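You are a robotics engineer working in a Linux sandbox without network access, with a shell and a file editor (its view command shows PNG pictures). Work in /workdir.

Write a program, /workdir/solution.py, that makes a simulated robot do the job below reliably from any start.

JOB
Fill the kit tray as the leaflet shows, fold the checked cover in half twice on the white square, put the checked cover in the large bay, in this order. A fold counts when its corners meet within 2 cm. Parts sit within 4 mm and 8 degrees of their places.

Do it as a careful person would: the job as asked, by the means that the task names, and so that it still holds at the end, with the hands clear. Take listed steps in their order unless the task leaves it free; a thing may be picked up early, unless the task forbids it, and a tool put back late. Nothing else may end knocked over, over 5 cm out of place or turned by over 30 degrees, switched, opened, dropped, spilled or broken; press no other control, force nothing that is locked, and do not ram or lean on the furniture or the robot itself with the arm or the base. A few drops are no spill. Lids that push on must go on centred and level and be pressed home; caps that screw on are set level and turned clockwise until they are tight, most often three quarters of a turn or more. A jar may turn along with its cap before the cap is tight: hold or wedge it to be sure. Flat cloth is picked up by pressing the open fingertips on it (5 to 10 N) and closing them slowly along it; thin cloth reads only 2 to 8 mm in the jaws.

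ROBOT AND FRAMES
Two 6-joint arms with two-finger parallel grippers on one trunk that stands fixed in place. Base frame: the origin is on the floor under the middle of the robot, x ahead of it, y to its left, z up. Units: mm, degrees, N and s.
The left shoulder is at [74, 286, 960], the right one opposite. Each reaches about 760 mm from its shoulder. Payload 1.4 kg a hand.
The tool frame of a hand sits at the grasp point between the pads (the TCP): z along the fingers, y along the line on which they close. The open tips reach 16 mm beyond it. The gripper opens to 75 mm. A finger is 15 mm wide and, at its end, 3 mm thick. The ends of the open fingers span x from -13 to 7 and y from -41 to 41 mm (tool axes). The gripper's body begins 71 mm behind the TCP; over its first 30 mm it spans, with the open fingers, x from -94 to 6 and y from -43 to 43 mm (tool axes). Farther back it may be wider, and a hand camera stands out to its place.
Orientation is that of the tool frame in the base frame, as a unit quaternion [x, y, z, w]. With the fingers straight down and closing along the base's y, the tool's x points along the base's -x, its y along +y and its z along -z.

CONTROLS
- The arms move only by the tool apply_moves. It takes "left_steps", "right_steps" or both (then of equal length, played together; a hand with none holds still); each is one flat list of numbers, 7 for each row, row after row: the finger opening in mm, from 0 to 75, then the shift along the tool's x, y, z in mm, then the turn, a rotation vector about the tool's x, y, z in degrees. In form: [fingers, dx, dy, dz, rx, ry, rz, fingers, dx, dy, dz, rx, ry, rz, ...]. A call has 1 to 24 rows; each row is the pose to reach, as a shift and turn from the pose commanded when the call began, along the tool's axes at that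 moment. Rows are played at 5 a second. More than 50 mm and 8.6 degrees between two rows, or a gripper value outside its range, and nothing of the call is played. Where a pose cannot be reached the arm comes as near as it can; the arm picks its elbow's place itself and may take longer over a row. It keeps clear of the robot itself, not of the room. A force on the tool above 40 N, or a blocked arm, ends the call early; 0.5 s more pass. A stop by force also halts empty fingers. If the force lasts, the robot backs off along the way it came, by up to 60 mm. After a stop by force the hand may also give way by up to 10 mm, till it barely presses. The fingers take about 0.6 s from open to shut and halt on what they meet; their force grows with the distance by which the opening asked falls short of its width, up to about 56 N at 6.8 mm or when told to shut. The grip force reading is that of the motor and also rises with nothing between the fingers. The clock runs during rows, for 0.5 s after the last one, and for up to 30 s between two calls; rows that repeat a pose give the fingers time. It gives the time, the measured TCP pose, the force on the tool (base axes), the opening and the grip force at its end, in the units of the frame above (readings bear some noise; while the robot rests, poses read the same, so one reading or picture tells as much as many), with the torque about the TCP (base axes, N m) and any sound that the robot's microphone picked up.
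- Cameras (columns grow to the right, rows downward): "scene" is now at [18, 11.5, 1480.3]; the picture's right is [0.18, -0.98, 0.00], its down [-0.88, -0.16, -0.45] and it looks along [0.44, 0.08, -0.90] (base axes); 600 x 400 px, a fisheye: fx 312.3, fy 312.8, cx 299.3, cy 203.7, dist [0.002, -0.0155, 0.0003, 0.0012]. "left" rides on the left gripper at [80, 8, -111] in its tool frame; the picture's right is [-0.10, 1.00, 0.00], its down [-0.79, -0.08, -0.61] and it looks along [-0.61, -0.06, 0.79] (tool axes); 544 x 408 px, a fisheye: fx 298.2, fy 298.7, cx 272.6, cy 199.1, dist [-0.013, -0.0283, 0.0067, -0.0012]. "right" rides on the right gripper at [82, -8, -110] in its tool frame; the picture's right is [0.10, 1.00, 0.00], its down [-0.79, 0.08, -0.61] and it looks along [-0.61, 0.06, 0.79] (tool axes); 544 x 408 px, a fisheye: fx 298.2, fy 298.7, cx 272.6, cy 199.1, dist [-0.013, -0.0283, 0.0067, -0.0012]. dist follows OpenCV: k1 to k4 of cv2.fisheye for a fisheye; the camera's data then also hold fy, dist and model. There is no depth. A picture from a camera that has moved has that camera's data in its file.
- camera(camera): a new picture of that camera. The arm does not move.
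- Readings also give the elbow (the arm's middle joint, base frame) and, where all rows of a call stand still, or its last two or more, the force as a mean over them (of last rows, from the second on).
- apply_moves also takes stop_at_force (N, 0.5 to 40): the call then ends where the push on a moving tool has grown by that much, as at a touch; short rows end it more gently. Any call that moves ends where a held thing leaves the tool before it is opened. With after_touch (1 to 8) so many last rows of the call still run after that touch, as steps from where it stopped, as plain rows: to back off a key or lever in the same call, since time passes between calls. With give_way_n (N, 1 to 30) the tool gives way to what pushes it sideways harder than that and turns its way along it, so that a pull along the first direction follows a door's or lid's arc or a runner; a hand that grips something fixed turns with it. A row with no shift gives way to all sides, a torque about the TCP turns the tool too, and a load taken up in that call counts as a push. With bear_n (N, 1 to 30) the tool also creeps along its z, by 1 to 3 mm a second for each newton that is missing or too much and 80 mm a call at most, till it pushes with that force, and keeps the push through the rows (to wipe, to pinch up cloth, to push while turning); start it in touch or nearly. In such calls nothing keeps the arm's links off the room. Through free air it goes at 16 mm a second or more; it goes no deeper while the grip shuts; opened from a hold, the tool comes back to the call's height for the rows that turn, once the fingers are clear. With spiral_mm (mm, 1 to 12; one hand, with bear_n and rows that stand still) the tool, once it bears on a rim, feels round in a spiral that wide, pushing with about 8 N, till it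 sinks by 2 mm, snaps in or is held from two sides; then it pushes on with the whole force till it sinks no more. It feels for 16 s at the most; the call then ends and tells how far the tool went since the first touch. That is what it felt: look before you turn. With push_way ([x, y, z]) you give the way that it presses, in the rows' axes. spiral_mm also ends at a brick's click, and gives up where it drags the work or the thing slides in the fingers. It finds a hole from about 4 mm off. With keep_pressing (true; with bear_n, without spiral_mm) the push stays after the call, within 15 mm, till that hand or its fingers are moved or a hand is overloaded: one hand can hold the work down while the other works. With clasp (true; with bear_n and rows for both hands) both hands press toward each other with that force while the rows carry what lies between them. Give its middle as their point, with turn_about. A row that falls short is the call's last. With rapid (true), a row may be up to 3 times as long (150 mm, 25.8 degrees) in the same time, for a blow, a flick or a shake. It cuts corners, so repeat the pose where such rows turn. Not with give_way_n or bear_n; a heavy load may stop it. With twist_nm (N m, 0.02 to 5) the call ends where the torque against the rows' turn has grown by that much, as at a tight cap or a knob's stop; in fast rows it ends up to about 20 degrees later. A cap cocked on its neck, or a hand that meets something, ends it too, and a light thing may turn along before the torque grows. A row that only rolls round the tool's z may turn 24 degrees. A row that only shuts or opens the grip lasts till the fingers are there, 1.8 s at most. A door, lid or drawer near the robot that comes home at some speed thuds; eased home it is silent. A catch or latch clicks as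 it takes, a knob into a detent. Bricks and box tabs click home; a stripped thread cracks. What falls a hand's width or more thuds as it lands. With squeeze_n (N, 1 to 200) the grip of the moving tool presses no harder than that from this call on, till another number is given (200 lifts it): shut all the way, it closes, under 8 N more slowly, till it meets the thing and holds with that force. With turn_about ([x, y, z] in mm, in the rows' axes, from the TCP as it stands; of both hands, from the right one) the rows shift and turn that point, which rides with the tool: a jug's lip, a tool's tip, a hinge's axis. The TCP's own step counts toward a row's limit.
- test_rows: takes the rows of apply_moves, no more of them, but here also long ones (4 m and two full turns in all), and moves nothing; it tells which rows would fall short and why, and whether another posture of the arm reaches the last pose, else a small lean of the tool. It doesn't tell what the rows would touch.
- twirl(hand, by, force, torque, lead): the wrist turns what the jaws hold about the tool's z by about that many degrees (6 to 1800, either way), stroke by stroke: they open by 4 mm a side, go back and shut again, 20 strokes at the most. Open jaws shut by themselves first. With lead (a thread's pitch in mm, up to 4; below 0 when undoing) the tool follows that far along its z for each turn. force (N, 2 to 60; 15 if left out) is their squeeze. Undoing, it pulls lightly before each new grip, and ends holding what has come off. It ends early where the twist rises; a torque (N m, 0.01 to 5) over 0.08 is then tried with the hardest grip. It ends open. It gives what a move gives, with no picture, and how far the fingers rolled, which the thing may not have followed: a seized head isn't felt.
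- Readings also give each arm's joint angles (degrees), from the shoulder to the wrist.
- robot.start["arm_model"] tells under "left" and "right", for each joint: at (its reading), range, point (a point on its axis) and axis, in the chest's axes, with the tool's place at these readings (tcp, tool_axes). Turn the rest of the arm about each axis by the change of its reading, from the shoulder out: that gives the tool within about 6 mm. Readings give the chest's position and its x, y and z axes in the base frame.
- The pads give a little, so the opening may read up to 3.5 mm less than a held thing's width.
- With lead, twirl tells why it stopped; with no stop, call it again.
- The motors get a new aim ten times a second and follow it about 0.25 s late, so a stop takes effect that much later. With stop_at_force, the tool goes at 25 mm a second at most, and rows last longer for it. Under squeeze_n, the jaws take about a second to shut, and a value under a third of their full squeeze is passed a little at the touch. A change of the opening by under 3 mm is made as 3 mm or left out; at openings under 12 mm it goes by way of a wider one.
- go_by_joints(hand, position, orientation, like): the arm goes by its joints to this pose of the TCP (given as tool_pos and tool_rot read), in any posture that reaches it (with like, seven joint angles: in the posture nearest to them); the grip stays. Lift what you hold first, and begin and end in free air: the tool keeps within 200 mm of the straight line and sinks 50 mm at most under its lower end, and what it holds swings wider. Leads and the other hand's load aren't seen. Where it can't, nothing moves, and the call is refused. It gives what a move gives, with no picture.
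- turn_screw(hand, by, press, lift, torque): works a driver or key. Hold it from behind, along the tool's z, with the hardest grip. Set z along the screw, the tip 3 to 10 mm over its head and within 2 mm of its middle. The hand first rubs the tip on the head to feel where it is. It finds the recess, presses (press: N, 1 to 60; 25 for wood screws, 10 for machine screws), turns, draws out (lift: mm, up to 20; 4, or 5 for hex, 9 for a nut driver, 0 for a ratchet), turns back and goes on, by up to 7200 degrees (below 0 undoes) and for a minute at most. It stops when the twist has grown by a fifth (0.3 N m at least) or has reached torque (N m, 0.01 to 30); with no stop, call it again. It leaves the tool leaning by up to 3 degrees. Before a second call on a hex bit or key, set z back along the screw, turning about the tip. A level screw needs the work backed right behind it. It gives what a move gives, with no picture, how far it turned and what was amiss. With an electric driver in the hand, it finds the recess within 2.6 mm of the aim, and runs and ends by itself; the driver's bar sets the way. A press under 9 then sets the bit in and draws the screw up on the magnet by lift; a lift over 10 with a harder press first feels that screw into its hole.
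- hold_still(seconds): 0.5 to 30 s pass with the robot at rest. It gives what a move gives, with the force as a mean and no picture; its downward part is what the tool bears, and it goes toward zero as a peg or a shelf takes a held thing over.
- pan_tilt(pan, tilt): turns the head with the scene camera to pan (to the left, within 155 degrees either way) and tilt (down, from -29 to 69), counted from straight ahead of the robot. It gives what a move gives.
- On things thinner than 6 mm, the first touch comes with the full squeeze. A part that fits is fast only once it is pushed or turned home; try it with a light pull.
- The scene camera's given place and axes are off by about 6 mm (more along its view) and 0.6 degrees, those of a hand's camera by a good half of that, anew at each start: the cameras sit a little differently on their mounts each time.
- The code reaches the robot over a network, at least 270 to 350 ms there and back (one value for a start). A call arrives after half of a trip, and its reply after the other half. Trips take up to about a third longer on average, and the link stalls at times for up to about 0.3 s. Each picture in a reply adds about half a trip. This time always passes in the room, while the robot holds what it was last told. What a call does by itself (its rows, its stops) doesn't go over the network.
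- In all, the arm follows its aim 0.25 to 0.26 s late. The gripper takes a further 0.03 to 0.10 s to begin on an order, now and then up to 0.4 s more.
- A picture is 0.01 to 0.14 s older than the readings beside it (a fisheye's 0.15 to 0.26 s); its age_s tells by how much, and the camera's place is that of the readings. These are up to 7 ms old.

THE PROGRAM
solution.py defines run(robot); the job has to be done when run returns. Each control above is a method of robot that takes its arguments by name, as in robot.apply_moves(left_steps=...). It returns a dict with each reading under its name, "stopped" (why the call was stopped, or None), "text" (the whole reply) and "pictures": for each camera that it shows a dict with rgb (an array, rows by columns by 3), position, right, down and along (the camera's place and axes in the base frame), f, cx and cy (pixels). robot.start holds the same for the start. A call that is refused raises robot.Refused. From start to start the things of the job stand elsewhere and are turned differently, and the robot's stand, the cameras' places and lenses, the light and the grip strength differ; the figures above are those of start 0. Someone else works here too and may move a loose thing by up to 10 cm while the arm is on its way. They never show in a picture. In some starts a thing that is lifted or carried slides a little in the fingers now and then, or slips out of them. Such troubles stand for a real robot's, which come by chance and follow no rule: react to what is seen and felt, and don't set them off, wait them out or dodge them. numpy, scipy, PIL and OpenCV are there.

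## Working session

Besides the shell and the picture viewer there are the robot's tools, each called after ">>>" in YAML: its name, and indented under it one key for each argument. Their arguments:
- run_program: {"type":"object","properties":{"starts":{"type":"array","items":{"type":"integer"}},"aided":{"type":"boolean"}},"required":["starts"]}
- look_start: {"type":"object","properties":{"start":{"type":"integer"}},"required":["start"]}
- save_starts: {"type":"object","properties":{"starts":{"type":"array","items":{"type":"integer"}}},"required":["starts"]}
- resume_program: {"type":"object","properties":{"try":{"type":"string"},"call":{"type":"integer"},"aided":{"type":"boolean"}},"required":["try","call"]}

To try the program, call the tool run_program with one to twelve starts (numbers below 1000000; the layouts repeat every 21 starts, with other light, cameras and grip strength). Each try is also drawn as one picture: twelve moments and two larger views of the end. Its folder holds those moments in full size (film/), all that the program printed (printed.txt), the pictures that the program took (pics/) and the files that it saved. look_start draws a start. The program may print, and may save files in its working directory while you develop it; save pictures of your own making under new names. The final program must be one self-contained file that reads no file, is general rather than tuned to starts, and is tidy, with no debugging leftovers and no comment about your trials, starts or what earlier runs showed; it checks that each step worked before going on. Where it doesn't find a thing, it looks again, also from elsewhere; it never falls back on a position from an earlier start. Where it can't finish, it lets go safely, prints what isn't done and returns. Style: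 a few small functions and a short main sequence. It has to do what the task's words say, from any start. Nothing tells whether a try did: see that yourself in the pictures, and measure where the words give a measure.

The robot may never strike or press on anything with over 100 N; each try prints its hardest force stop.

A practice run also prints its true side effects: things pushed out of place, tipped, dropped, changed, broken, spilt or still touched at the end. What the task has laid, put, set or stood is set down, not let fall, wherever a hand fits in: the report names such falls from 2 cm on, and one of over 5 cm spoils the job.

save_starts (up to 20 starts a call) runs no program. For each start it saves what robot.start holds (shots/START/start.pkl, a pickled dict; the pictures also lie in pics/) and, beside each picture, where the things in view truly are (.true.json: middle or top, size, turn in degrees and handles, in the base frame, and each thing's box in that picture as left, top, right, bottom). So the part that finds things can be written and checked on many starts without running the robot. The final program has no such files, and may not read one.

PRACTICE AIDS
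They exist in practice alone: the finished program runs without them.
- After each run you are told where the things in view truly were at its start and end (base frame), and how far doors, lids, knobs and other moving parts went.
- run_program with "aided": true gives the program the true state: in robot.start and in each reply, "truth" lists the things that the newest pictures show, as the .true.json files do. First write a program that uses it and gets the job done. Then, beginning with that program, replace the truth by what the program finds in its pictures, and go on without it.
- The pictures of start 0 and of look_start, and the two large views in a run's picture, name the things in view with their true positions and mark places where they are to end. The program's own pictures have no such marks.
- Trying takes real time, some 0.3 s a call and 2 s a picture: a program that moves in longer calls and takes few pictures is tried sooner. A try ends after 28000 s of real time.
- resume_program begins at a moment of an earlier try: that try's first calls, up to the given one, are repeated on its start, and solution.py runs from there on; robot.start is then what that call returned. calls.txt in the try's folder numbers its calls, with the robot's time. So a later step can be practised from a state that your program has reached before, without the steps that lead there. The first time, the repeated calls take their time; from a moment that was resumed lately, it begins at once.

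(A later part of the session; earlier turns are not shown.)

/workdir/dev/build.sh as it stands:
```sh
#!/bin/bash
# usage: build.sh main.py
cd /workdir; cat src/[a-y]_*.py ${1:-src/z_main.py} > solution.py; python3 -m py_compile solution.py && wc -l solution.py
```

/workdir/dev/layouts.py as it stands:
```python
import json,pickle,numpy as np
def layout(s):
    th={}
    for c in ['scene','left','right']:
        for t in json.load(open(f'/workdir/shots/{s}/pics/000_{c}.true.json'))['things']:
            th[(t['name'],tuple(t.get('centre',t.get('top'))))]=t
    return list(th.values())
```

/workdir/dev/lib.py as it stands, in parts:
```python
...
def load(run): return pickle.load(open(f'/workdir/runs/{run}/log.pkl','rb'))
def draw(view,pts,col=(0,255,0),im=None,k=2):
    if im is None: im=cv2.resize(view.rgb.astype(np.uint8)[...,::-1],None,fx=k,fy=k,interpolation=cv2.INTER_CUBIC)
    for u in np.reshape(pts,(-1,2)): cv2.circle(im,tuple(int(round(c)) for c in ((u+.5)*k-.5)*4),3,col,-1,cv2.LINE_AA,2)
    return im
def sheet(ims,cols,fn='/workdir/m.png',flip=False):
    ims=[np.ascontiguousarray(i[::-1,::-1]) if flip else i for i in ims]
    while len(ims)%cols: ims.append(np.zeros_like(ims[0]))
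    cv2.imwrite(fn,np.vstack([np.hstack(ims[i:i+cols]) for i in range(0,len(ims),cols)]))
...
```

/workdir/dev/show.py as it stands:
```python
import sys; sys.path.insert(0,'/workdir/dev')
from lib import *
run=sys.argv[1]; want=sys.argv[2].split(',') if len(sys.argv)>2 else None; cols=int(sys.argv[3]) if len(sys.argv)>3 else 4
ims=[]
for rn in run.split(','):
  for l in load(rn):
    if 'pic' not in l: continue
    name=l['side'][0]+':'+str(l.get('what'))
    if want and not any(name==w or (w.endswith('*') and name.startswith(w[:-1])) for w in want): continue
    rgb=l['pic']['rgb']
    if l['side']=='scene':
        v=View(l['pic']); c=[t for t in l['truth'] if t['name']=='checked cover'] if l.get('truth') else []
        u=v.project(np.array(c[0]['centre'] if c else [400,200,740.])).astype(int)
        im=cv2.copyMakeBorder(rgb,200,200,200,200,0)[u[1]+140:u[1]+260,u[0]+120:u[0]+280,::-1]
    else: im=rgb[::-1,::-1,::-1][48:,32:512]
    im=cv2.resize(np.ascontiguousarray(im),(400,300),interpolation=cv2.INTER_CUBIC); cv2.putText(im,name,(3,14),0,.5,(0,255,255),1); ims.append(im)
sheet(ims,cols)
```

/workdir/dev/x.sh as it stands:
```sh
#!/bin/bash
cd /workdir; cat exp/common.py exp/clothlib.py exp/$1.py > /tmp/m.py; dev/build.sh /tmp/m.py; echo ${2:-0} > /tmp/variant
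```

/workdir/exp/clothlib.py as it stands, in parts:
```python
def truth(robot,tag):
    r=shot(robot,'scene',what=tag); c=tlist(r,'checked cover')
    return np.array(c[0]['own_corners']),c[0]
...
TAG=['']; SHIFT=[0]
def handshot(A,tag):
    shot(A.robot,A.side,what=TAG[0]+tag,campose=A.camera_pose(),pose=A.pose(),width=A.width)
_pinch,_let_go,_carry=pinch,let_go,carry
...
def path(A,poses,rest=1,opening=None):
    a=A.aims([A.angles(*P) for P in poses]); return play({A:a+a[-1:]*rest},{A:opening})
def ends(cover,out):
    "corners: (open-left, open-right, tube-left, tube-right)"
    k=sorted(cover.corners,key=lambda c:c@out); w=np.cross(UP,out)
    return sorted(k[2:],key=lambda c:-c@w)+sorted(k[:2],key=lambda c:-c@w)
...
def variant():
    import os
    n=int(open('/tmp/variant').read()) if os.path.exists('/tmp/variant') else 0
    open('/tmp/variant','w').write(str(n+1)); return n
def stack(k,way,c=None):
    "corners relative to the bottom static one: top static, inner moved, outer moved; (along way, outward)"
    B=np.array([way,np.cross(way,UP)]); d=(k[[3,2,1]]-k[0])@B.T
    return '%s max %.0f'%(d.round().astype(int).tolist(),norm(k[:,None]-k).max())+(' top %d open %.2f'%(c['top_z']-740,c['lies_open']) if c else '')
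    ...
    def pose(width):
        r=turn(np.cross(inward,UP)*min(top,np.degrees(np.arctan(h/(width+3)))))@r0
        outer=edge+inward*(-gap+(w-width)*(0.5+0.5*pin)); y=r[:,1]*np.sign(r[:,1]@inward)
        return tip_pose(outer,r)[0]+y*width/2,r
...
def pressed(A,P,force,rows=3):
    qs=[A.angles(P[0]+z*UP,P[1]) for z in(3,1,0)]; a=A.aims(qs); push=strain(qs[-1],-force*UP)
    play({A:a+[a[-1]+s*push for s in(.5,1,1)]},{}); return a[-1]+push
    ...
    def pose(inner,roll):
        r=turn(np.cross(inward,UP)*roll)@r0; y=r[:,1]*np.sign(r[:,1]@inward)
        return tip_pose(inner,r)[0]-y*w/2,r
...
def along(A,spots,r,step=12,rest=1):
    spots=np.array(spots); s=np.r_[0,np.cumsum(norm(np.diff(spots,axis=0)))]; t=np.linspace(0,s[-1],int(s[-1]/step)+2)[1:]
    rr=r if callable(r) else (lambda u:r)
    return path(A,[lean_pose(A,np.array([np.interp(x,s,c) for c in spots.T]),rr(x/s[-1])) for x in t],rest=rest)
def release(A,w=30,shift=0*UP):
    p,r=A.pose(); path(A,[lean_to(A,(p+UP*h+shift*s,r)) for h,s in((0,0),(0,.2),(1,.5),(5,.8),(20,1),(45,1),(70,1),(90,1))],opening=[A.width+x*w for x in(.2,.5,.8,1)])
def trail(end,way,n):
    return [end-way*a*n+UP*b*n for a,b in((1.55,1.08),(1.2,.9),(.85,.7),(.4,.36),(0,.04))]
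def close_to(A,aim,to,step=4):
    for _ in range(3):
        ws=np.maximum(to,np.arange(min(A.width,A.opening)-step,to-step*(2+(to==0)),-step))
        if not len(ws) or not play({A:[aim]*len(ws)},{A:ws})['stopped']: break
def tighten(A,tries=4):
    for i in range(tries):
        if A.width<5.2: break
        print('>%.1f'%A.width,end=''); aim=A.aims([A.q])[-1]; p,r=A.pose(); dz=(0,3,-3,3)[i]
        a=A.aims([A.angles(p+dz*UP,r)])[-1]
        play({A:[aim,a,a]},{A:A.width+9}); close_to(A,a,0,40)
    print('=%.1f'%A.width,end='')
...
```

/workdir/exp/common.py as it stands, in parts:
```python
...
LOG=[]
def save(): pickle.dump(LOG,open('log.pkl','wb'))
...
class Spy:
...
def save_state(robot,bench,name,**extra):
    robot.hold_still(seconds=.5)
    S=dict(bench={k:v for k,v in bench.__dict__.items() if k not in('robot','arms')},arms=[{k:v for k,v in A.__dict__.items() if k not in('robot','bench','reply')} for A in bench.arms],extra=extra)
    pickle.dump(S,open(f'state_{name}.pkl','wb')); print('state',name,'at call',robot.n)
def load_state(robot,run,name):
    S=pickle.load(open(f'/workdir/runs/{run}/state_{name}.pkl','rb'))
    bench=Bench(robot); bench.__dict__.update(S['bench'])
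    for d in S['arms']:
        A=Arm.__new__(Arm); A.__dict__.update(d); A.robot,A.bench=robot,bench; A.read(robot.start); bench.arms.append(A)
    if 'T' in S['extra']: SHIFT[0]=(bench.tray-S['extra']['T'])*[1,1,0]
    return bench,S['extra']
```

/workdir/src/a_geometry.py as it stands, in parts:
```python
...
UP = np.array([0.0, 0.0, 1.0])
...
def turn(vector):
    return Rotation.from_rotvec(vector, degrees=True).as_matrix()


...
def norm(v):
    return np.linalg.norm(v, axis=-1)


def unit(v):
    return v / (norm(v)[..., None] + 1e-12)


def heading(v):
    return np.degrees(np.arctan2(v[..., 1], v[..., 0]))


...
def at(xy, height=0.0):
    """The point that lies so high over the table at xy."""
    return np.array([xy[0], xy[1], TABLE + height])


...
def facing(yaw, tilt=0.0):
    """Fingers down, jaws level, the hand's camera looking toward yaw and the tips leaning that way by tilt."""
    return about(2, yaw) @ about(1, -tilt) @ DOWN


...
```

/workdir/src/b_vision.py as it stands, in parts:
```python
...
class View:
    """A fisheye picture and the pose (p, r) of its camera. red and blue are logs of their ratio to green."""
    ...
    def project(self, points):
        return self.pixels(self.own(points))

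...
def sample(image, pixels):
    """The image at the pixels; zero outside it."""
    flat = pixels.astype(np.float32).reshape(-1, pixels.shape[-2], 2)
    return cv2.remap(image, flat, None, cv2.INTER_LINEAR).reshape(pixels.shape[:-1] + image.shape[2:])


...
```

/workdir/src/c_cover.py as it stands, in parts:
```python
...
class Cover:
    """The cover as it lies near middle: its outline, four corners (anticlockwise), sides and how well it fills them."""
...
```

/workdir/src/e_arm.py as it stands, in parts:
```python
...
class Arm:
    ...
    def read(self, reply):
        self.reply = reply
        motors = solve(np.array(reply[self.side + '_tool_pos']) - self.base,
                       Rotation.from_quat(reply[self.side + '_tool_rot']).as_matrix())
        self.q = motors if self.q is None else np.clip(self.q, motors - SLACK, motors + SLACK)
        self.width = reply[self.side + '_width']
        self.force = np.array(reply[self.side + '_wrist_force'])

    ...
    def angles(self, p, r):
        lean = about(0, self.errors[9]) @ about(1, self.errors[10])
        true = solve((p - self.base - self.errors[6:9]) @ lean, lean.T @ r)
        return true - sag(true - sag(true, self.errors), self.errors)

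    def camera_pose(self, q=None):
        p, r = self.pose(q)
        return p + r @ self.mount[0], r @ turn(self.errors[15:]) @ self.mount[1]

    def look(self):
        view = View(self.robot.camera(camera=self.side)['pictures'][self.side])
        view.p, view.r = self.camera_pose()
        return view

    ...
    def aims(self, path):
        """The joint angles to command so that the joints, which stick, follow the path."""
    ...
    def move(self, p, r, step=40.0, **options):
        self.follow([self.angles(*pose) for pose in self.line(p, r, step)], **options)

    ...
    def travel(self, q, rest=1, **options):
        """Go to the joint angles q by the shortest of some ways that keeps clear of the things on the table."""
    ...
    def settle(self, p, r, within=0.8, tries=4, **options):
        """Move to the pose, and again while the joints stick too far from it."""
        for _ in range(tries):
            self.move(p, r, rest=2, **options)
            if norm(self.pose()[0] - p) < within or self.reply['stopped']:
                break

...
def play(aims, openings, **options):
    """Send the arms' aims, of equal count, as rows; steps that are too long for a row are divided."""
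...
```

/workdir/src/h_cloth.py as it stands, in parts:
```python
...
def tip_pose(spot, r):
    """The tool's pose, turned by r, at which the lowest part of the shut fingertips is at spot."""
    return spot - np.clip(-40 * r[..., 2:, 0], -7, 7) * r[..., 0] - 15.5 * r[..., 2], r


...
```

```bash
cd /workdir; cat > dev/t31.py <<'E'
import sys; sys.path.insert(0,'/workdir/dev')
from lib import *
from layouts import layout
from scipy.signal import find_peaks
ims=[]
for rn in ['014_start0','014_start2','014_start5','014_start10','014_start11','014_start16','022_start1','022_start9']:
    l=[l for l in load(rn) if l.get('side')=='scene' and l.get('truth')][0]
    v=View(l['pic']); c=[t for t in l['truth'] if t['name']=='checked cover'][0]; k0=np.array(c['own_corners'])
    cov=Cover(v,k0.mean(0)); k=np.array([min(cov.corners,key=lambda p:norm(p-q)) for q in k0])+2*UP
    u=np.linspace(-.05,1.05,334); U,V=np.meshgrid(u,u,indexing='ij')
    G=k[0]*((1-U)*(1-V))[...,None]+k[1]*((1-U)*V)[...,None]+k[2]*(U*V)[...,None]+k[3]*(U*(1-V))[...,None]
    im=sample(v.red,v.project(G)); ims.append(sample(v.rgb,v.project(G))[::-1,:,::-1].astype(np.uint8))
    for ax in(0,1):
        p=np.median(im[30:-30] if ax==0 else im[:,30:-30],ax); p=ndimage.gaussian_filter1d(p,2); pk,_=find_peaks(p,prominence=.1)
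        print(rn,ax,((u[pk]-.5)*303).round())
sheet(ims,4)
E
python3 dev/t31.py
```

```text
014_start0 0 [-115.  -75.  -34.    7.   48.   88.  129.]
014_start0 1 [-109.  -69.  -29.   12.   53.   92.  131.]
014_start2 0 [-115.  -75.  -34.    9.   49.   90.  130.]
014_start2 1 [-110.  -70.  -30.   12.   52.   91.  130.]
014_start5 0 [-115.  -74.  -34.    8.   48.   89.  129.]
014_start5 1 [-109.  -69.  -29.   13.   53.   92.  132.]
014_start10 0 [-115.  -75.  -34.    7.   47.   88.  127.]
014_start10 1 [-111.  -71.  -31.   10.   50.   89.  127.]
014_start11 0 [-116.  -75.  -34.    8.   49.   89.  130.]
014_start11 1 [-113.  -72.  -30.   12.   55.   95.  137.]
014_start16 0 [-115.  -75.  -34.    7.   48.   88.  129.]
014_start16 1 [-109.  -69.  -29.   12.   52.   91.  130.]
022_start1 0 [-113.  -74.  -33.    8.   49.   89.  129.]
022_start1 1 [-109.  -69.  -29.   12.   53.   91.  131.]
022_start9 0 [-115.  -74.  -34.    7.   48.   88.  129.]
022_start9 1 [-109.  -69.  -29.   12.   53.   91.  131.]
```

View /workdir/m.png

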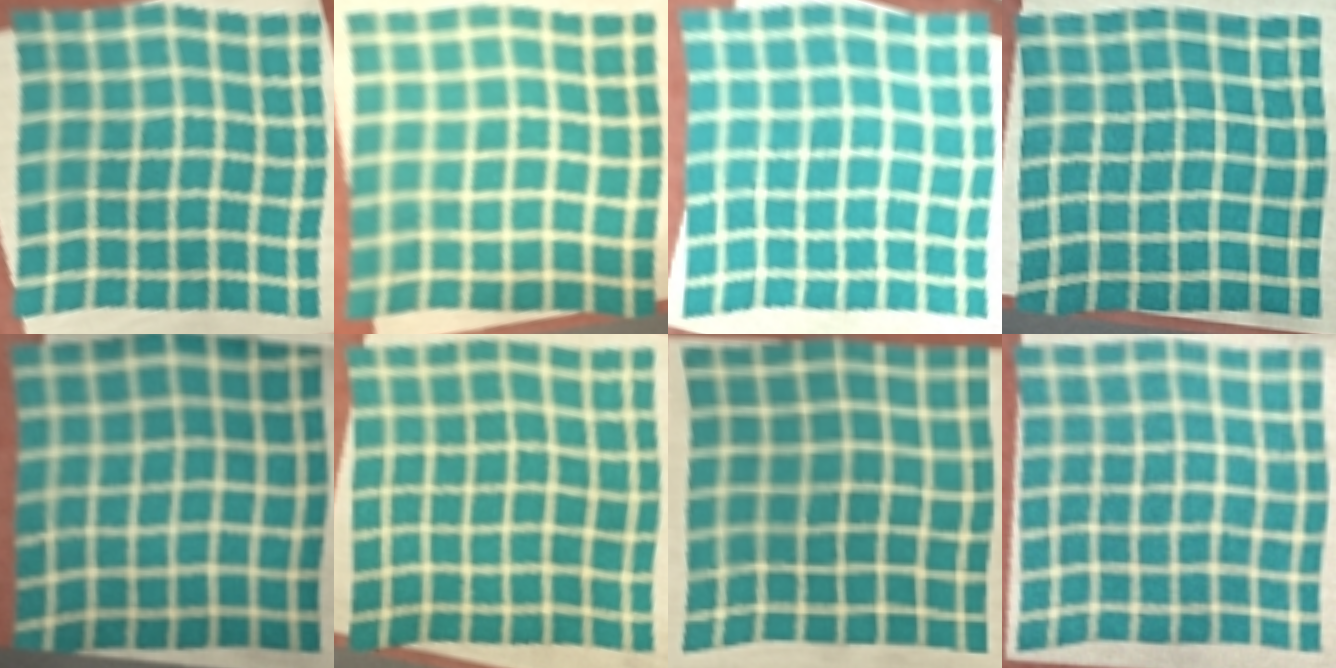

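```bash
cd /workdir; cat > dev/t32.py <<'E'
import sys; sys.path.insert(0,'/workdir/dev')
from lib import *
ims=[]
for rn in ('044_start1','045_start1','046_start1','047_start1'):
    L=load(rn); S=pickle.load(open('/workdir/runs/022_start1/state_strip.pkl','rb')); sh=(S['bench']['tray']-S['extra']['T'])*[1,1,0]
    for i,l in enumerate(L):
        if l.get('what')=='2shut':
            v=View(l['pic']); v.p,v.r=l['campose']; k0=np.array([t for t in L[i+1]['truth'] if t['name']=='checked cover'][0]['own_corners'])+sh
            p,r=l['pose']; tip=p+15.5*r[:,2]
            cov=Cover(v,tip); k=np.array([min(cov.corners,key=lambda p:norm(p-q)) for q in k0])
            print(rn,(k-tip)[:,:2].round().tolist(),(k0-tip)[:,:2].round().tolist())
            ims.append(draw(v,v.project(k+2*UP),(0,0,255),draw(v,v.project(cov.outline[::5]+2*UP),k=1),k=1))
sheet(ims,2,flip=True)
E
python3 dev/t32.py
```

```text
044_start1 [[60.0, 129.0], [68.0, -112.0], [68.0, -112.0], [60.0, 129.0]] [[60.0, 133.0], [66.0, -109.0], [65.0, -112.0], [60.0, 127.0]]
045_start1 [[117.0, 78.0], [122.0, 25.0], [122.0, 25.0], [117.0, 78.0]] [[61.0, 132.0], [72.0, -101.0], [71.0, -102.0], [56.0, 121.0]]
046_start1 [[101.0, 76.0], [117.0, -47.0], [117.0, -47.0], [101.0, 76.0]] [[44.0, 127.0], [78.0, -105.0], [74.0, -107.0], [43.0, 120.0]]
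047_start1 [[66.0, 130.0], [70.0, -109.0], [70.0, -109.0], [66.0, 130.0]] [[66.0, 133.0], [73.0, -108.0], [71.0, -110.0], [65.0, 127.0]]
```

View /workdir/m.png

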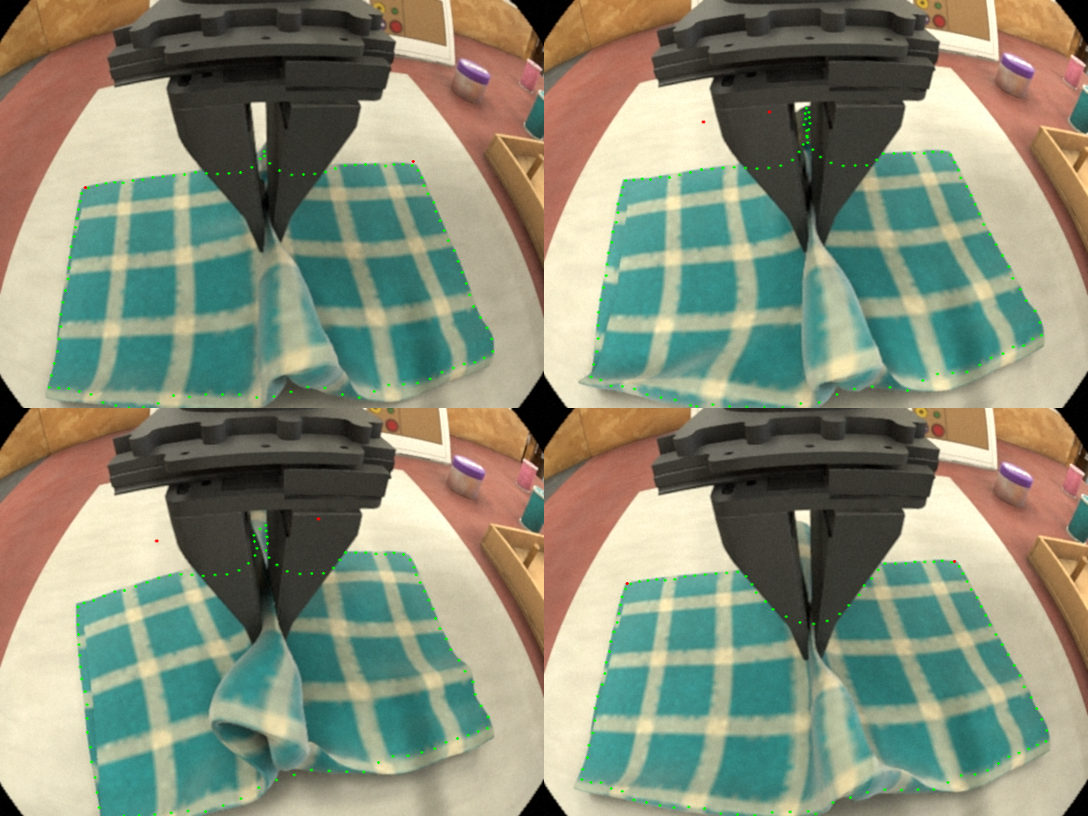

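```bash
cd /workdir; cat > exp/g8.py <<'E'
def legs(A,way,out,tag):
    handshot(A,tag); v=View(LOG[-1]['pic']); v.p,v.r=A.camera_pose(); p,r=A.pose(); tip=p+15.5*r[:,2]
    o=Cover(v,tip).outline-tip; k=[]
    for s in(-1,1):
        side=o[o@way*s>70]; k.append(side[(side@(out+s*way)).argmax()]*[1,1,0])
    print(' %s[%.0f %.0f y%.0f w%.0f]'%(tag,norm(k[0]),norm(k[1]),tip@way-Y0[0],A.width),end='')
    return tip*[1,1,0]+np.array(k)
Y0=[0]
def fold2(robot,bench,d=68,w=74,f=10,mid=38,h=14,bias=0,roll=0,n=135,to=-120,step=40,rounds=2,last=True,cant=0):
    L=bench.arms[0]; X=np.array([1.,0,0]); TAG[0]='2'
    cover=Cover(bench.look(),bench.square); ol,o_r,tl,tr=ends(cover,X); way=unit(o_r-ol); out=np.cross(UP,way)
    g=(ol+o_r)/2-d*out; Y0[0]=g@way; r=turn(out*cant)@facing(heading(out)); p,r=tip_pose(g+2*UP,r)
    def centre(tag):
        k=legs(L,way,out,tag); u=unit(k[1]-k[0]); m=k.mean(0)-bias*way
        return p+way*((m-p*[1,1,0])@u)/(way@u)
    L.travel(L.angles(p+45*UP,r),opening=w); _carry({L:(p+14*UP,r)},15)
    for i in range(rounds):
        L.move(p+8*UP,r,opening=w,rest=4); p=centre('c%d'%i); L.settle(p+7*UP,r,1.,3); aim=pressed(L,(p,r),f); close_to(L,aim,mid); legs(L,way,out,'g%d'%i)
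        L.move(p+8*UP,r,rest=2)
    L.settle(p+h*UP,r,1.5,2); q=centre('up')
    if last: p=q; L.settle(p+h*UP,r,1,3)
    close_to(L,L.aims([L.q])[-1],0,step)
    tighten(L); legs(L,way,out,'shut'); g=at(p); end=g+way*(g[1]-bench.square[1]-to); T=trail(end,way,n); top=g+UP*(n+40)
    along(L,[g+UP*(h+3),top],r,rest=3); handshot(L,'hang'); k,c=truth(robot,'x'); print(' hang',(k[[0,3,2,1],2]-740).astype(int).tolist())
    along(L,[top,T[0]+10*UP],r,25,rest=4); along(L,T,lambda u:turn(np.cross(UP,way)*roll*u)@r); handshot(L,'laid'); release(L,shift=way*roll*.7)
    bench.look(); k,c=truth(robot,'2done'); print('=>',stack(k,-way,c)); return way
VAR=[dict(last=False),dict(),dict(roll=30,bias=2),dict(cant=-2,roll=30)]
def run(robot):
  try:
    a=VAR[variant()]; print(a)
    robot=Spy(robot); bench,ex=load_state(robot,'022_start1','strip')
    way=fold2(robot,bench,**a); save_state(robot,bench,'folded',way=way)
  finally: save()
E
dev/x.sh g8
```

```text
1231 solution.py
```

>>> resume_program:
  try: "022_start1"
  call: 85
  aided: true

```text
start 1: the program ran to its end; ended at 282 s after 37 calls; force stops 0; side effects: none; picture: runs/048_start1/film.png
truly, at the start (base frame, mm): thread spool middle [525.0, -154.0, 768.0], turned -146.0 degrees; thread spool middle [674.0, -300.0, 768.0], turned -95.0 degrees; braid reel middle [589.0, -328.0, 760.0], turned -99.0 degrees; needle tube middle [514.0, -433.0, 769.0], turned -73.0 degrees; button tin middle [587.0, -66.0, 760.0], turned 68.0 degrees; pincushion middle [568.0, -243.0, 763.0], turned 92.0 degrees; checked cover middle [466.0, 197.0, 741.0], its own corners [[303.0, 347.0, 741.0], [316.0, 45.0, 742.0], [620.0, 53.0, 741.0], [606.0, 355.0, 741.0]], 100% lying open; white square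 top [435.0, 190.0, 740.0], turned -90.0 degrees; large bay top [375.0, -240.0, 745.0], turned -90.0 degrees; kit tray middle [375.0, -175.0, 758.0], turned -90.0 degrees
truly, at the end (base frame, mm): thread spool middle [525.0, -154.0, 768.0], turned -146.0 degrees; thread spool middle [674.0, -300.0, 768.0], turned -95.0 degrees; braid reel middle [589.0, -328.0, 760.0], turned -99.0 degrees; needle tube middle [514.0, -433.0, 769.0], turned -73.0 degrees; button tin middle [587.0, -66.0, 760.0], turned 68.0 degrees; pincushion middle [568.0, -243.0, 763.0], turned 92.0 degrees; checked cover middle [389.0, 120.0, 745.0], its own corners [[455.0, 220.0, 741.0], [449.0, 185.0, 742.0], [441.0, 186.0, 741.0], [463.0, 200.0, 743.0]], 30% lying open; white square top [435.0, 190.0, 740.0], turned -90.0 degrees; large bay top [375.0, -240.0, 745.0], turned -90.0 degrees; fabric roll middle [380.0, 955.0, 775.0], turned -90.0 degrees
{'last': False}
 c0[166 164 y1 w74] g0[149 149 y0 w36] c1[149 149 y1 w74] g1[134 134 y0 w37] up[137 135 y0 w37]=3.0 shut[144 130 y0 w3] hang [16, 42, 48, 51]
=> [[-20, 7], [-34, -15], [-35, -7]] max 37 top 37 open 0.30
state folded at call 37
```

>>> resume_program:
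  try: "022_start1"
  call: 85
  aided: true

```text
start 1: the program ran to its end; ended at 281 s after 37 calls; force stops 0; side effects: none; picture: runs/049_start1/film.png
truly, at the start (base frame, mm): thread spool middle [525.0, -154.0, 768.0], turned -146.0 degrees; thread spool middle [674.0, -300.0, 768.0], turned -95.0 degrees; braid reel middle [589.0, -328.0, 760.0], turned -99.0 degrees; needle tube middle [514.0, -433.0, 769.0], turned -73.0 degrees; button tin middle [587.0, -66.0, 760.0], turned 68.0 degrees; pincushion middle [568.0, -243.0, 763.0], turned 92.0 degrees; checked cover middle [466.0, 197.0, 741.0], its own corners [[303.0, 347.0, 741.0], [316.0, 45.0, 742.0], [620.0, 53.0, 741.0], [606.0, 355.0, 741.0]], 100% lying open; white square top [435.0, 190.0, 740.0], turned -90.0 degrees; large bay top [375.0, -240.0, 745.0], turned -90.0 degrees; kit tray middle [375.0, -175.0, 758.0], turned -90.0 degrees
truly, at the end (base frame, mm): thread spool middle [525.0, -154.0, 768.0], turned -146.0 degrees; thread spool middle [674.0, -300.0, 768.0], turned -95.0 degrees; braid reel middle [589.0, -328.0, 760.0], turned -99.0 degrees; needle tube middle [514.0, -433.0, 769.0], turned -73.0 degrees; button tin middle [587.0, -66.0, 760.0], turned 68.0 degrees; pincushion middle [568.0, -243.0, 763.0], turned 92.0 degrees; checked cover middle [388.0, 118.0, 748.0], its own corners [[447.0, 222.0, 741.0], [449.0, 180.0, 741.0], [458.0, 168.0, 742.0], [433.0, 209.0, 743.0]], 27% lying open; white square top [435.0, 190.0, 740.0], turned -90.0 degrees; large bay top [375.0, -240.0, 745.0], turned -90.0 degrees; fabric roll middle [380.0, 955.0, 775.0], turned -90.0 degrees
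{}
 c0[166 164 y1 w74] g0[148 149 y1 w37] c1[151 149 y1 w74] g1[135 133 y0 w37] up[136 136 y-0 w37]=3.0 shut[142 130 y0 w3] hang [17, 38, 56, 50]
=> [[-13, -14], [-54, 10], [-42, 1]] max 55 top 39 open 0.27
state folded at call 37
```

```bash
cd /workdir; python3 dev/show.py 048_start1,049_start1 'l:2*,s:2done' 5
```

```text
(no output)
```

View /workdir/m.png

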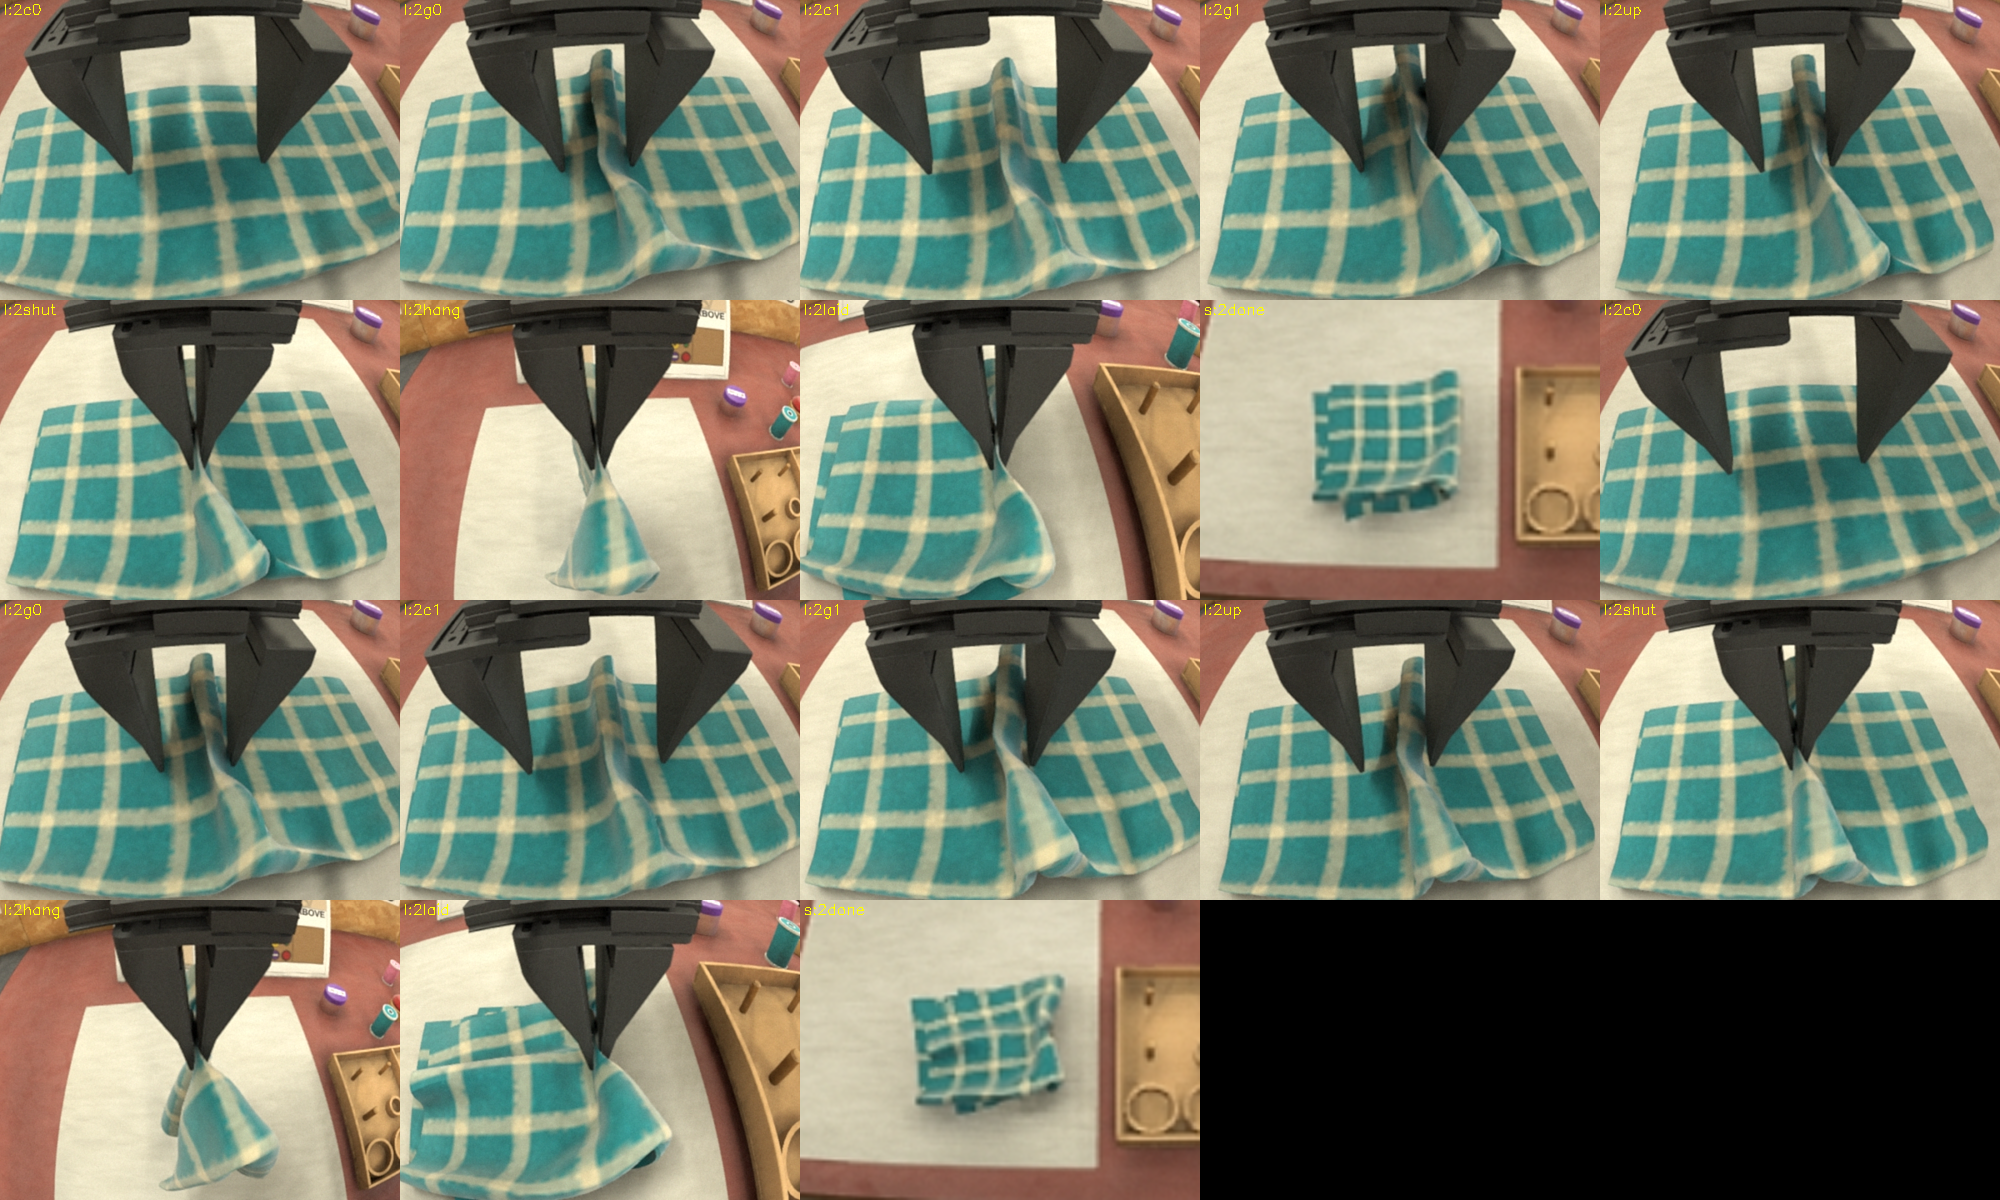

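```bash
cd /workdir; python3 - <<'E'
s=open('exp/g8.py').read()
head=s[:s.index('def fold2')]
open('exp/g9.py','w').write(head+'''
def open_to(A,aim,to,step=4):
    ws=np.minimum(to,np.arange(A.width+step,to+2*step,step)); play({A:[aim]*len(ws)},{A:ws})
def run(robot):
  try:
    robot=Spy(robot); bench,ex=load_state(robot,'022_start1','strip')
    L=bench.arms[0]; X=np.array([1.,0,0]); TAG[0]='2'
    cover=Cover(bench.look(),bench.square); ol,o_r,tl,tr=ends(cover,X); way=unit(o_r-ol); out=np.cross(UP,way)
    def tr(tag):
        k,c=truth(robot,'x'); p,r=L.pose(); d=(k+SHIFT[0]-p-15.5*r[:,2])@way; print(' %s A(%.0f %.0f) B(%.0f %.0f)'%(tag,-d[0],d[1],-d[3],d[2]),end='')
    for bias,d,ws in [(0,45,(74,74)),(8,45,(74,74)),(16,45,(74,74)),(0,45,(50,74,62)),(-8,45,(74,74))]:
        print('\\n',bias,d,ws,end='')
        g=(ol+o_r)/2-d*out; Y0[0]=g@way; r=facing(heading(out)); p,r=tip_pose(g+2*UP,r)
        L.travel(L.angles(p+45*UP,r),opening=74); _carry({L:(p+14*UP,r)},15); L.move(p+8*UP,r,rest=2)
        k=legs(L,way,out,'c'); p=p+way*((k.mean(0)-p)@way-bias); tr('flat')
        for w in ws:
            L.move(p+8*UP,r,opening=w,rest=4); L.settle(p+7*UP,r,1.,3); aim=pressed(L,(p,r),10); close_to(L,aim,38 if w>55 else 30); L.move(p+8*UP,r,rest=2)
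        handshot(L,'up'); L.settle(p+14*UP,r,1.5,2); close_to(L,L.aims([L.q])[-1],0,40); tighten(L); tr('shut'); handshot(L,'shut')
        L.move(p+14*UP,r,opening=34,rest=4)
        for i in range(3):
            L.settle(p+7*UP,r,1.5,2); aim=pressed(L,(p,r),8); open_to(L,aim,74); L.move(p+22*UP,r,rest=2); L.move(p+22*UP,r,opening=36,rest=4)
        handshot(L,'spread')
  finally: save()
''')
E
dev/x.sh g9
```

```text
1229 solution.py
```

>>> resume_program:
  try: "022_start1"
  call: 85
  aided: true

```text
start 1: the program ran to its end; ended at 601 s after 218 calls; force stops 0; side effects: none; picture: runs/050_start1/film.png
truly, at the start (base frame, mm): thread spool middle [525.0, -154.0, 768.0], turned -146.0 degrees; thread spool middle [674.0, -300.0, 768.0], turned -95.0 degrees; braid reel middle [589.0, -328.0, 760.0], turned -99.0 degrees; needle tube middle [514.0, -433.0, 769.0], turned -73.0 degrees; button tin middle [587.0, -66.0, 760.0], turned 68.0 degrees; pincushion middle [568.0, -243.0, 763.0], turned 92.0 degrees; checked cover middle [466.0, 197.0, 741.0], its own corners [[303.0, 347.0, 741.0], [316.0, 45.0, 742.0], [620.0, 53.0, 741.0], [606.0, 355.0, 741.0]], 100% lying open; white square top [435.0, 190.0, 740.0], turned -90.0 degrees; large bay top [375.0, -240.0, 745.0], turned -90.0 degrees; kit tray middle [375.0, -175.0, 758.0], turned -90.0 degrees
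truly, at the end (base frame, mm): thread spool middle [525.0, -154.0, 768.0], turned -146.0 degrees; thread spool middle [674.0, -300.0, 768.0], turned -95.0 degrees; braid reel middle [589.0, -328.0, 760.0], turned -99.0 degrees; needle tube middle [514.0, -433.0, 769.0], turned -73.0 degrees; button tin middle [587.0, -66.0, 760.0], turned 68.0 degrees; pincushion middle [568.0, -243.0, 763.0], turned 92.0 degrees; checked cover middle [387.0, 205.0, 743.0], its own corners [[452.0, 350.0, 741.0], [476.0, 73.0, 741.0], [483.0, 77.0, 741.0], [431.0, 366.0, 741.0]], 51% lying open; white square top [435.0, 190.0, 740.0], turned -90.0 degrees; large bay top [375.0, -240.0, 745.0], turned -90.0 degrees; leaflet middle [767.0, 108.0, 873.0], turned -91.0 degrees; kit tray middle [375.0, -175.0, 758.0], turned -90.0 degrees

 0 45 (74, 74) c[159 157 y1 w74] flat A(156 147) B(151 152)=3.0 shut A(130 92) B(122 93)
 8 45 (74, 74) c[176 125 y1 w74] flat A(173 114) B(161 104)=3.3 shut A(105 95) B(92 83)
 16 45 (74, 74) c[181 125 y2 w74] flat A(181 113) B(177 103)=4.8 shut A(92 116) B(91 104)
 0 45 (50, 74, 62) c[175 127 y3 w74] flat A(148 114) B(175 106)=3.7 shut A(81 83) B(102 77)
 -8 45 (74, 74) c[161 127 y2 w74] flat A(156 114) B(175 112)=3.3 shut A(101 88) B(120 84)
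```

```bash
cd /workdir; python3 dev/show.py 050_start1 'l:2up,l:2shut,l:2spread' 6
```

```text
(no output)
```

View /workdir/m.png

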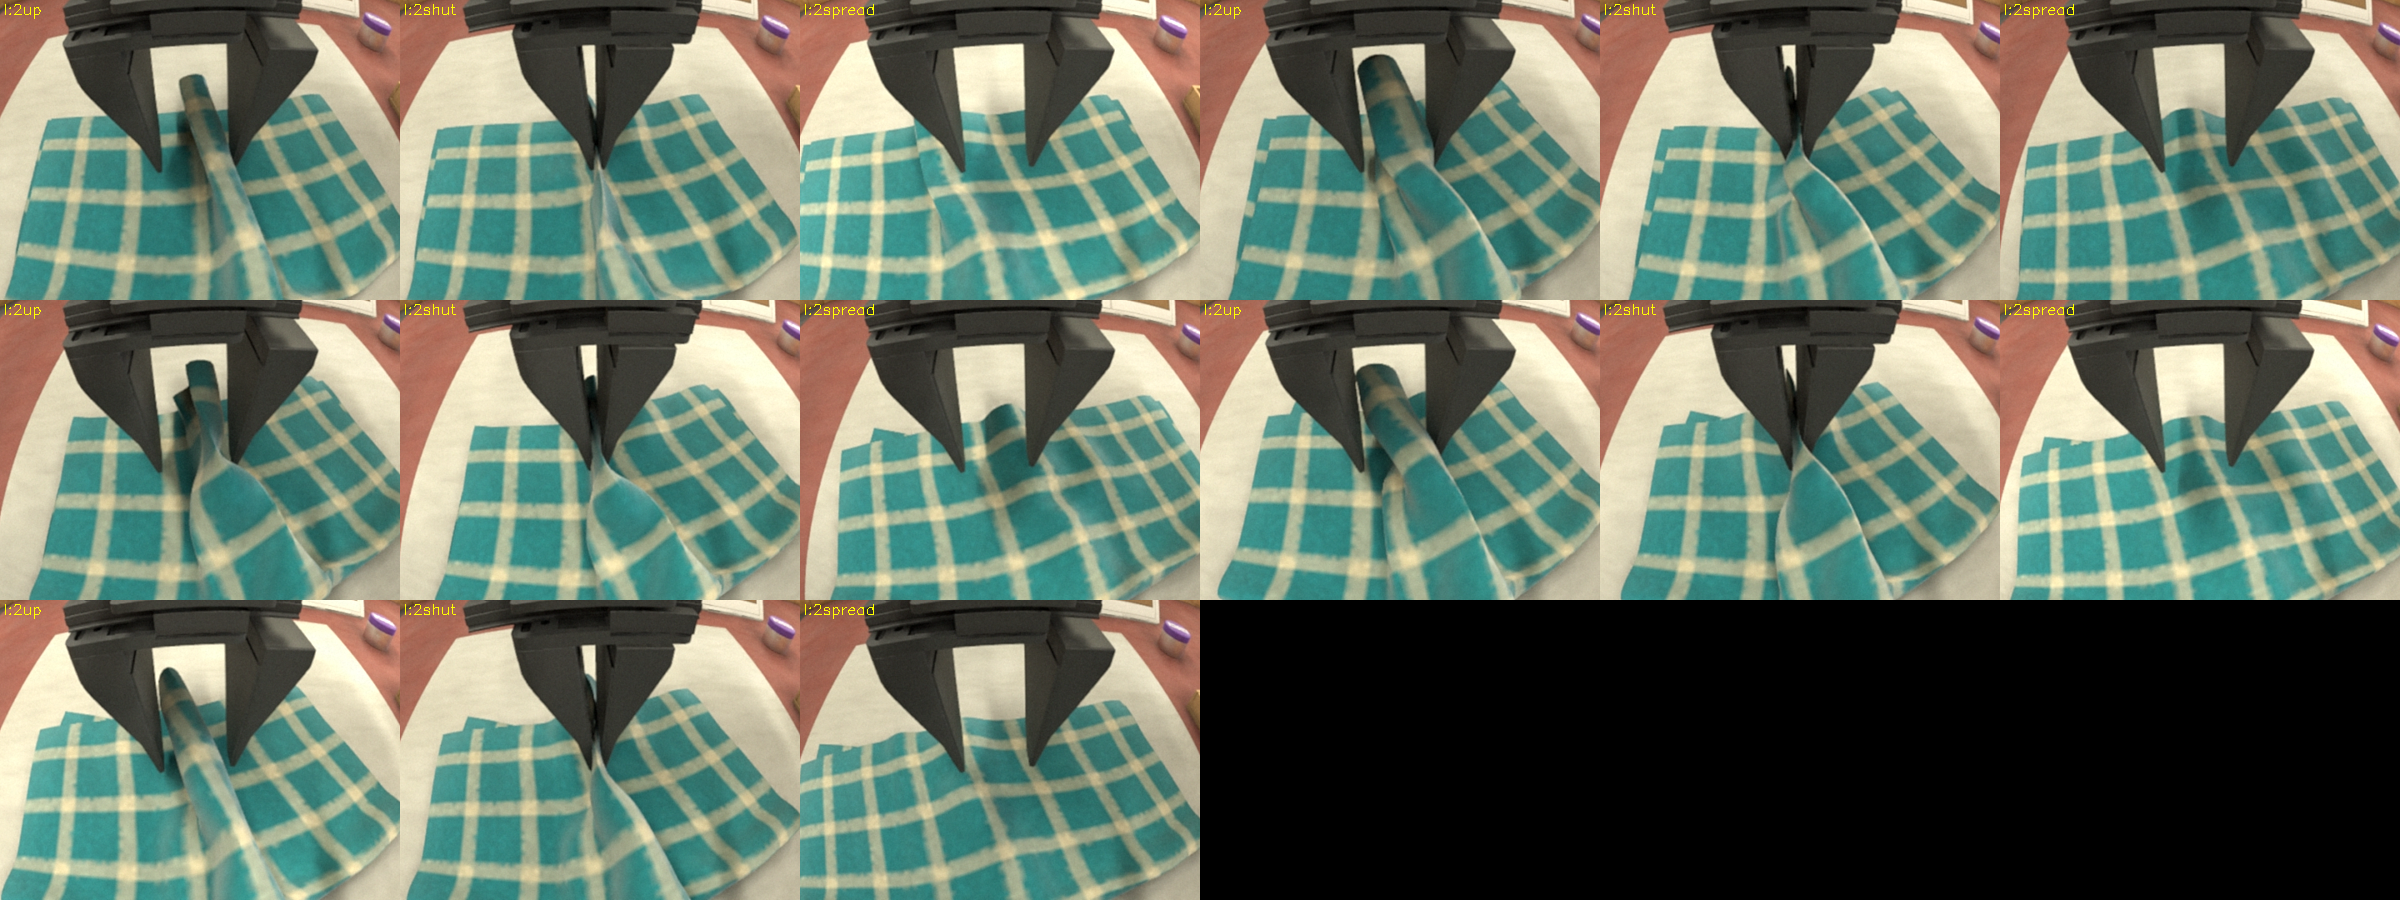

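```bash
cd /workdir; python3 - <<'E'
s=open('exp/g8.py').read()
head=s[:s.index('def fold2')]
open('exp/g9.py','w').write(head+'''
def fold2(robot,bench,d=68,ws=((74,38),(74,38)),f=10,h=14,bias=0,roll=0,n=135,to=-120,step=40,sense=1):
    L=bench.arms[0]; X=np.array([1.,0,0]); TAG[0]='2'
    cover=Cover(bench.look(),bench.square); ol,o_r,tl,tr=ends(cover,X); way=unit(o_r-ol); out=np.cross(UP,way)
    def tr(tag):
        k,c=truth(robot,'x'); p,r=L.pose(); d=(k+SHIFT[0]-p-15.5*r[:,2])@way; print(' %s A(%.0f %.0f) B(%.0f %.0f)'%(tag,-d[0],d[1],-d[3],d[2]),end=''); handshot(L,tag)
    g=(ol+o_r)/2-d*out; Y0[0]=g@way; r=facing(heading(out)); p,r=tip_pose(g+2*UP,r)
    L.travel(L.angles(p+45*UP,r),opening=ws[0][0]); _carry({L:(p+14*UP,r)},15); L.move(p+8*UP,r,rest=2)
    k=legs(L,way,out,'c'); p=p+way*((k.mean(0)-p)@way-bias)
    for w,mid in ws:
        L.move(p+8*UP,r,opening=w,rest=4); L.settle(p+7*UP,r,1.,3); aim=pressed(L,(p,r),f); close_to(L,aim,mid); L.move(p+8*UP,r,rest=2); handshot(L,'g')
    L.settle(p+h*UP,r,1.5,2); close_to(L,L.aims([L.q])[-1],0,step); tighten(L); tr('shut')
    g=at(p); w=way*sense; end=g+way*(g[1]-bench.square[1]-to*sense); T=trail(end,w,n); top=g+UP*(n+40)
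    along(L,[g+UP*(h+3),top],r,rest=3); handshot(L,'hang'); k,c=truth(robot,'x'); print(' hang',(k[[0,3,2,1],2]-740).astype(int).tolist())
    along(L,[top,T[0]+10*UP],r,25,rest=4); along(L,T,lambda u:turn(np.cross(UP,w)*roll*u)@r); handshot(L,'laid'); release(L,shift=w*roll*.7)
    bench.look(); k,c=truth(robot,'2done'); print('=>',stack(k,-way,c)); return way
VAR=[dict(bias=7),dict(bias=14),dict(bias=4,ws=((48,32),(74,38),(60,38))),dict(sense=-1,to=-60)]
def run(robot):
  try:
    a=VAR[variant()]; print(a)
    robot=Spy(robot); bench,ex=load_state(robot,'022_start1','strip')
    way=fold2(robot,bench,**a); save_state(robot,bench,'folded',way=way)
  finally: save()
''')
E
dev/x.sh g9
```

```text
1229 solution.py
```

>>> resume_program:
  try: "022_start1"
  call: 85
  aided: true

```text
start 1: the program ran to its end; ended at 278 s after 34 calls; force stops 0; side effects: none; picture: runs/051_start1/film.png
truly, at the start (base frame, mm): thread spool middle [525.0, -154.0, 768.0], turned -146.0 degrees; thread spool middle [674.0, -300.0, 768.0], turned -95.0 degrees; braid reel middle [589.0, -328.0, 760.0], turned -99.0 degrees; needle tube middle [514.0, -433.0, 769.0], turned -73.0 degrees; button tin middle [587.0, -66.0, 760.0], turned 68.0 degrees; pincushion middle [568.0, -243.0, 763.0], turned 92.0 degrees; checked cover middle [466.0, 197.0, 741.0], its own corners [[303.0, 347.0, 741.0], [316.0, 45.0, 742.0], [620.0, 53.0, 741.0], [606.0, 355.0, 741.0]], 100% lying open; white square top [435.0, 190.0, 740.0], turned -90.0 degrees; large bay top [375.0, -240.0, 745.0], turned -90.0 degrees; kit tray middle [375.0, -175.0, 758.0], turned -90.0 degrees
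truly, at the end (base frame, mm): thread spool middle [525.0, -154.0, 768.0], turned -146.0 degrees; thread spool middle [674.0, -300.0, 768.0], turned -95.0 degrees; braid reel middle [589.0, -328.0, 760.0], turned -99.0 degrees; needle tube middle [514.0, -433.0, 769.0], turned -73.0 degrees; button tin middle [587.0, -66.0, 760.0], turned 68.0 degrees; pincushion middle [568.0, -243.0, 763.0], turned 92.0 degrees; checked cover middle [390.0, 117.0, 745.0], its own corners [[456.0, 203.0, 745.0], [449.0, 199.0, 742.0], [466.0, 184.0, 742.0], [451.0, 189.0, 747.0]], 27% lying open; white square top [435.0, 190.0, 740.0], turned -90.0 degrees; large bay top [375.0, -240.0, 745.0], turned -90.0 degrees; fabric roll middle [380.0, 955.0, 775.0], turned -90.0 degrees
{'bias': 7}
 c[166 164 y1 w74]=3.0 shut A(121 116) B(112 121) hang [35, 52, 49, 37]
=> [[-14, -5], [-19, 9], [-4, -7]] max 23 top 30 open 0.27
state folded at call 34
```

>>> resume_program:
  try: "022_start1"
  call: 85
  aided: true

```text
start 1: the program ran to its end; ended at 279 s after 35 calls; force stops 0; side effects: none; picture: runs/052_start1/film.png
truly, at the start (base frame, mm): thread spool middle [525.0, -154.0, 768.0], turned -146.0 degrees; thread spool middle [674.0, -300.0, 768.0], turned -95.0 degrees; braid reel middle [589.0, -328.0, 760.0], turned -99.0 degrees; needle tube middle [514.0, -433.0, 769.0], turned -73.0 degrees; button tin middle [587.0, -66.0, 760.0], turned 68.0 degrees; pincushion middle [568.0, -243.0, 763.0], turned 92.0 degrees; checked cover middle [466.0, 197.0, 741.0], its own corners [[303.0, 347.0, 741.0], [316.0, 45.0, 742.0], [620.0, 53.0, 741.0], [606.0, 355.0, 741.0]], 100% lying open; white square top [435.0, 190.0, 740.0], turned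 -90.0 degrees; large bay top [375.0, -240.0, 745.0], turned -90.0 degrees; kit tray middle [375.0, -175.0, 758.0], turned -90.0 degrees
truly, at the end (base frame, mm): thread spool middle [525.0, -154.0, 768.0], turned -146.0 degrees; thread spool middle [674.0, -300.0, 768.0], turned -95.0 degrees; braid reel middle [589.0, -328.0, 760.0], turned -99.0 degrees; needle tube middle [514.0, -433.0, 769.0], turned -73.0 degrees; button tin middle [587.0, -66.0, 760.0], turned 68.0 degrees; pincushion middle [568.0, -243.0, 763.0], turned 92.0 degrees; checked cover middle [381.0, 118.0, 746.0], its own corners [[435.0, 213.0, 745.0], [433.0, 205.0, 742.0], [449.0, 190.0, 742.0], [414.0, 201.0, 747.0]], 26% lying open; white square top [435.0, 190.0, 740.0], turned -90.0 degrees; large bay top [375.0, -240.0, 745.0], turned -90.0 degrees; fabric roll middle [380.0, 955.0, 775.0], turned -90.0 degrees
{'bias': 14}
 c[166 166 y1 w74]=3.0 shut A(113 124) B(106 124) hang [27, 44, 43, 32]
=> [[-11, -21], [-23, 13], [-8, -2]] max 37 top 30 open 0.26
state folded at call 35
```

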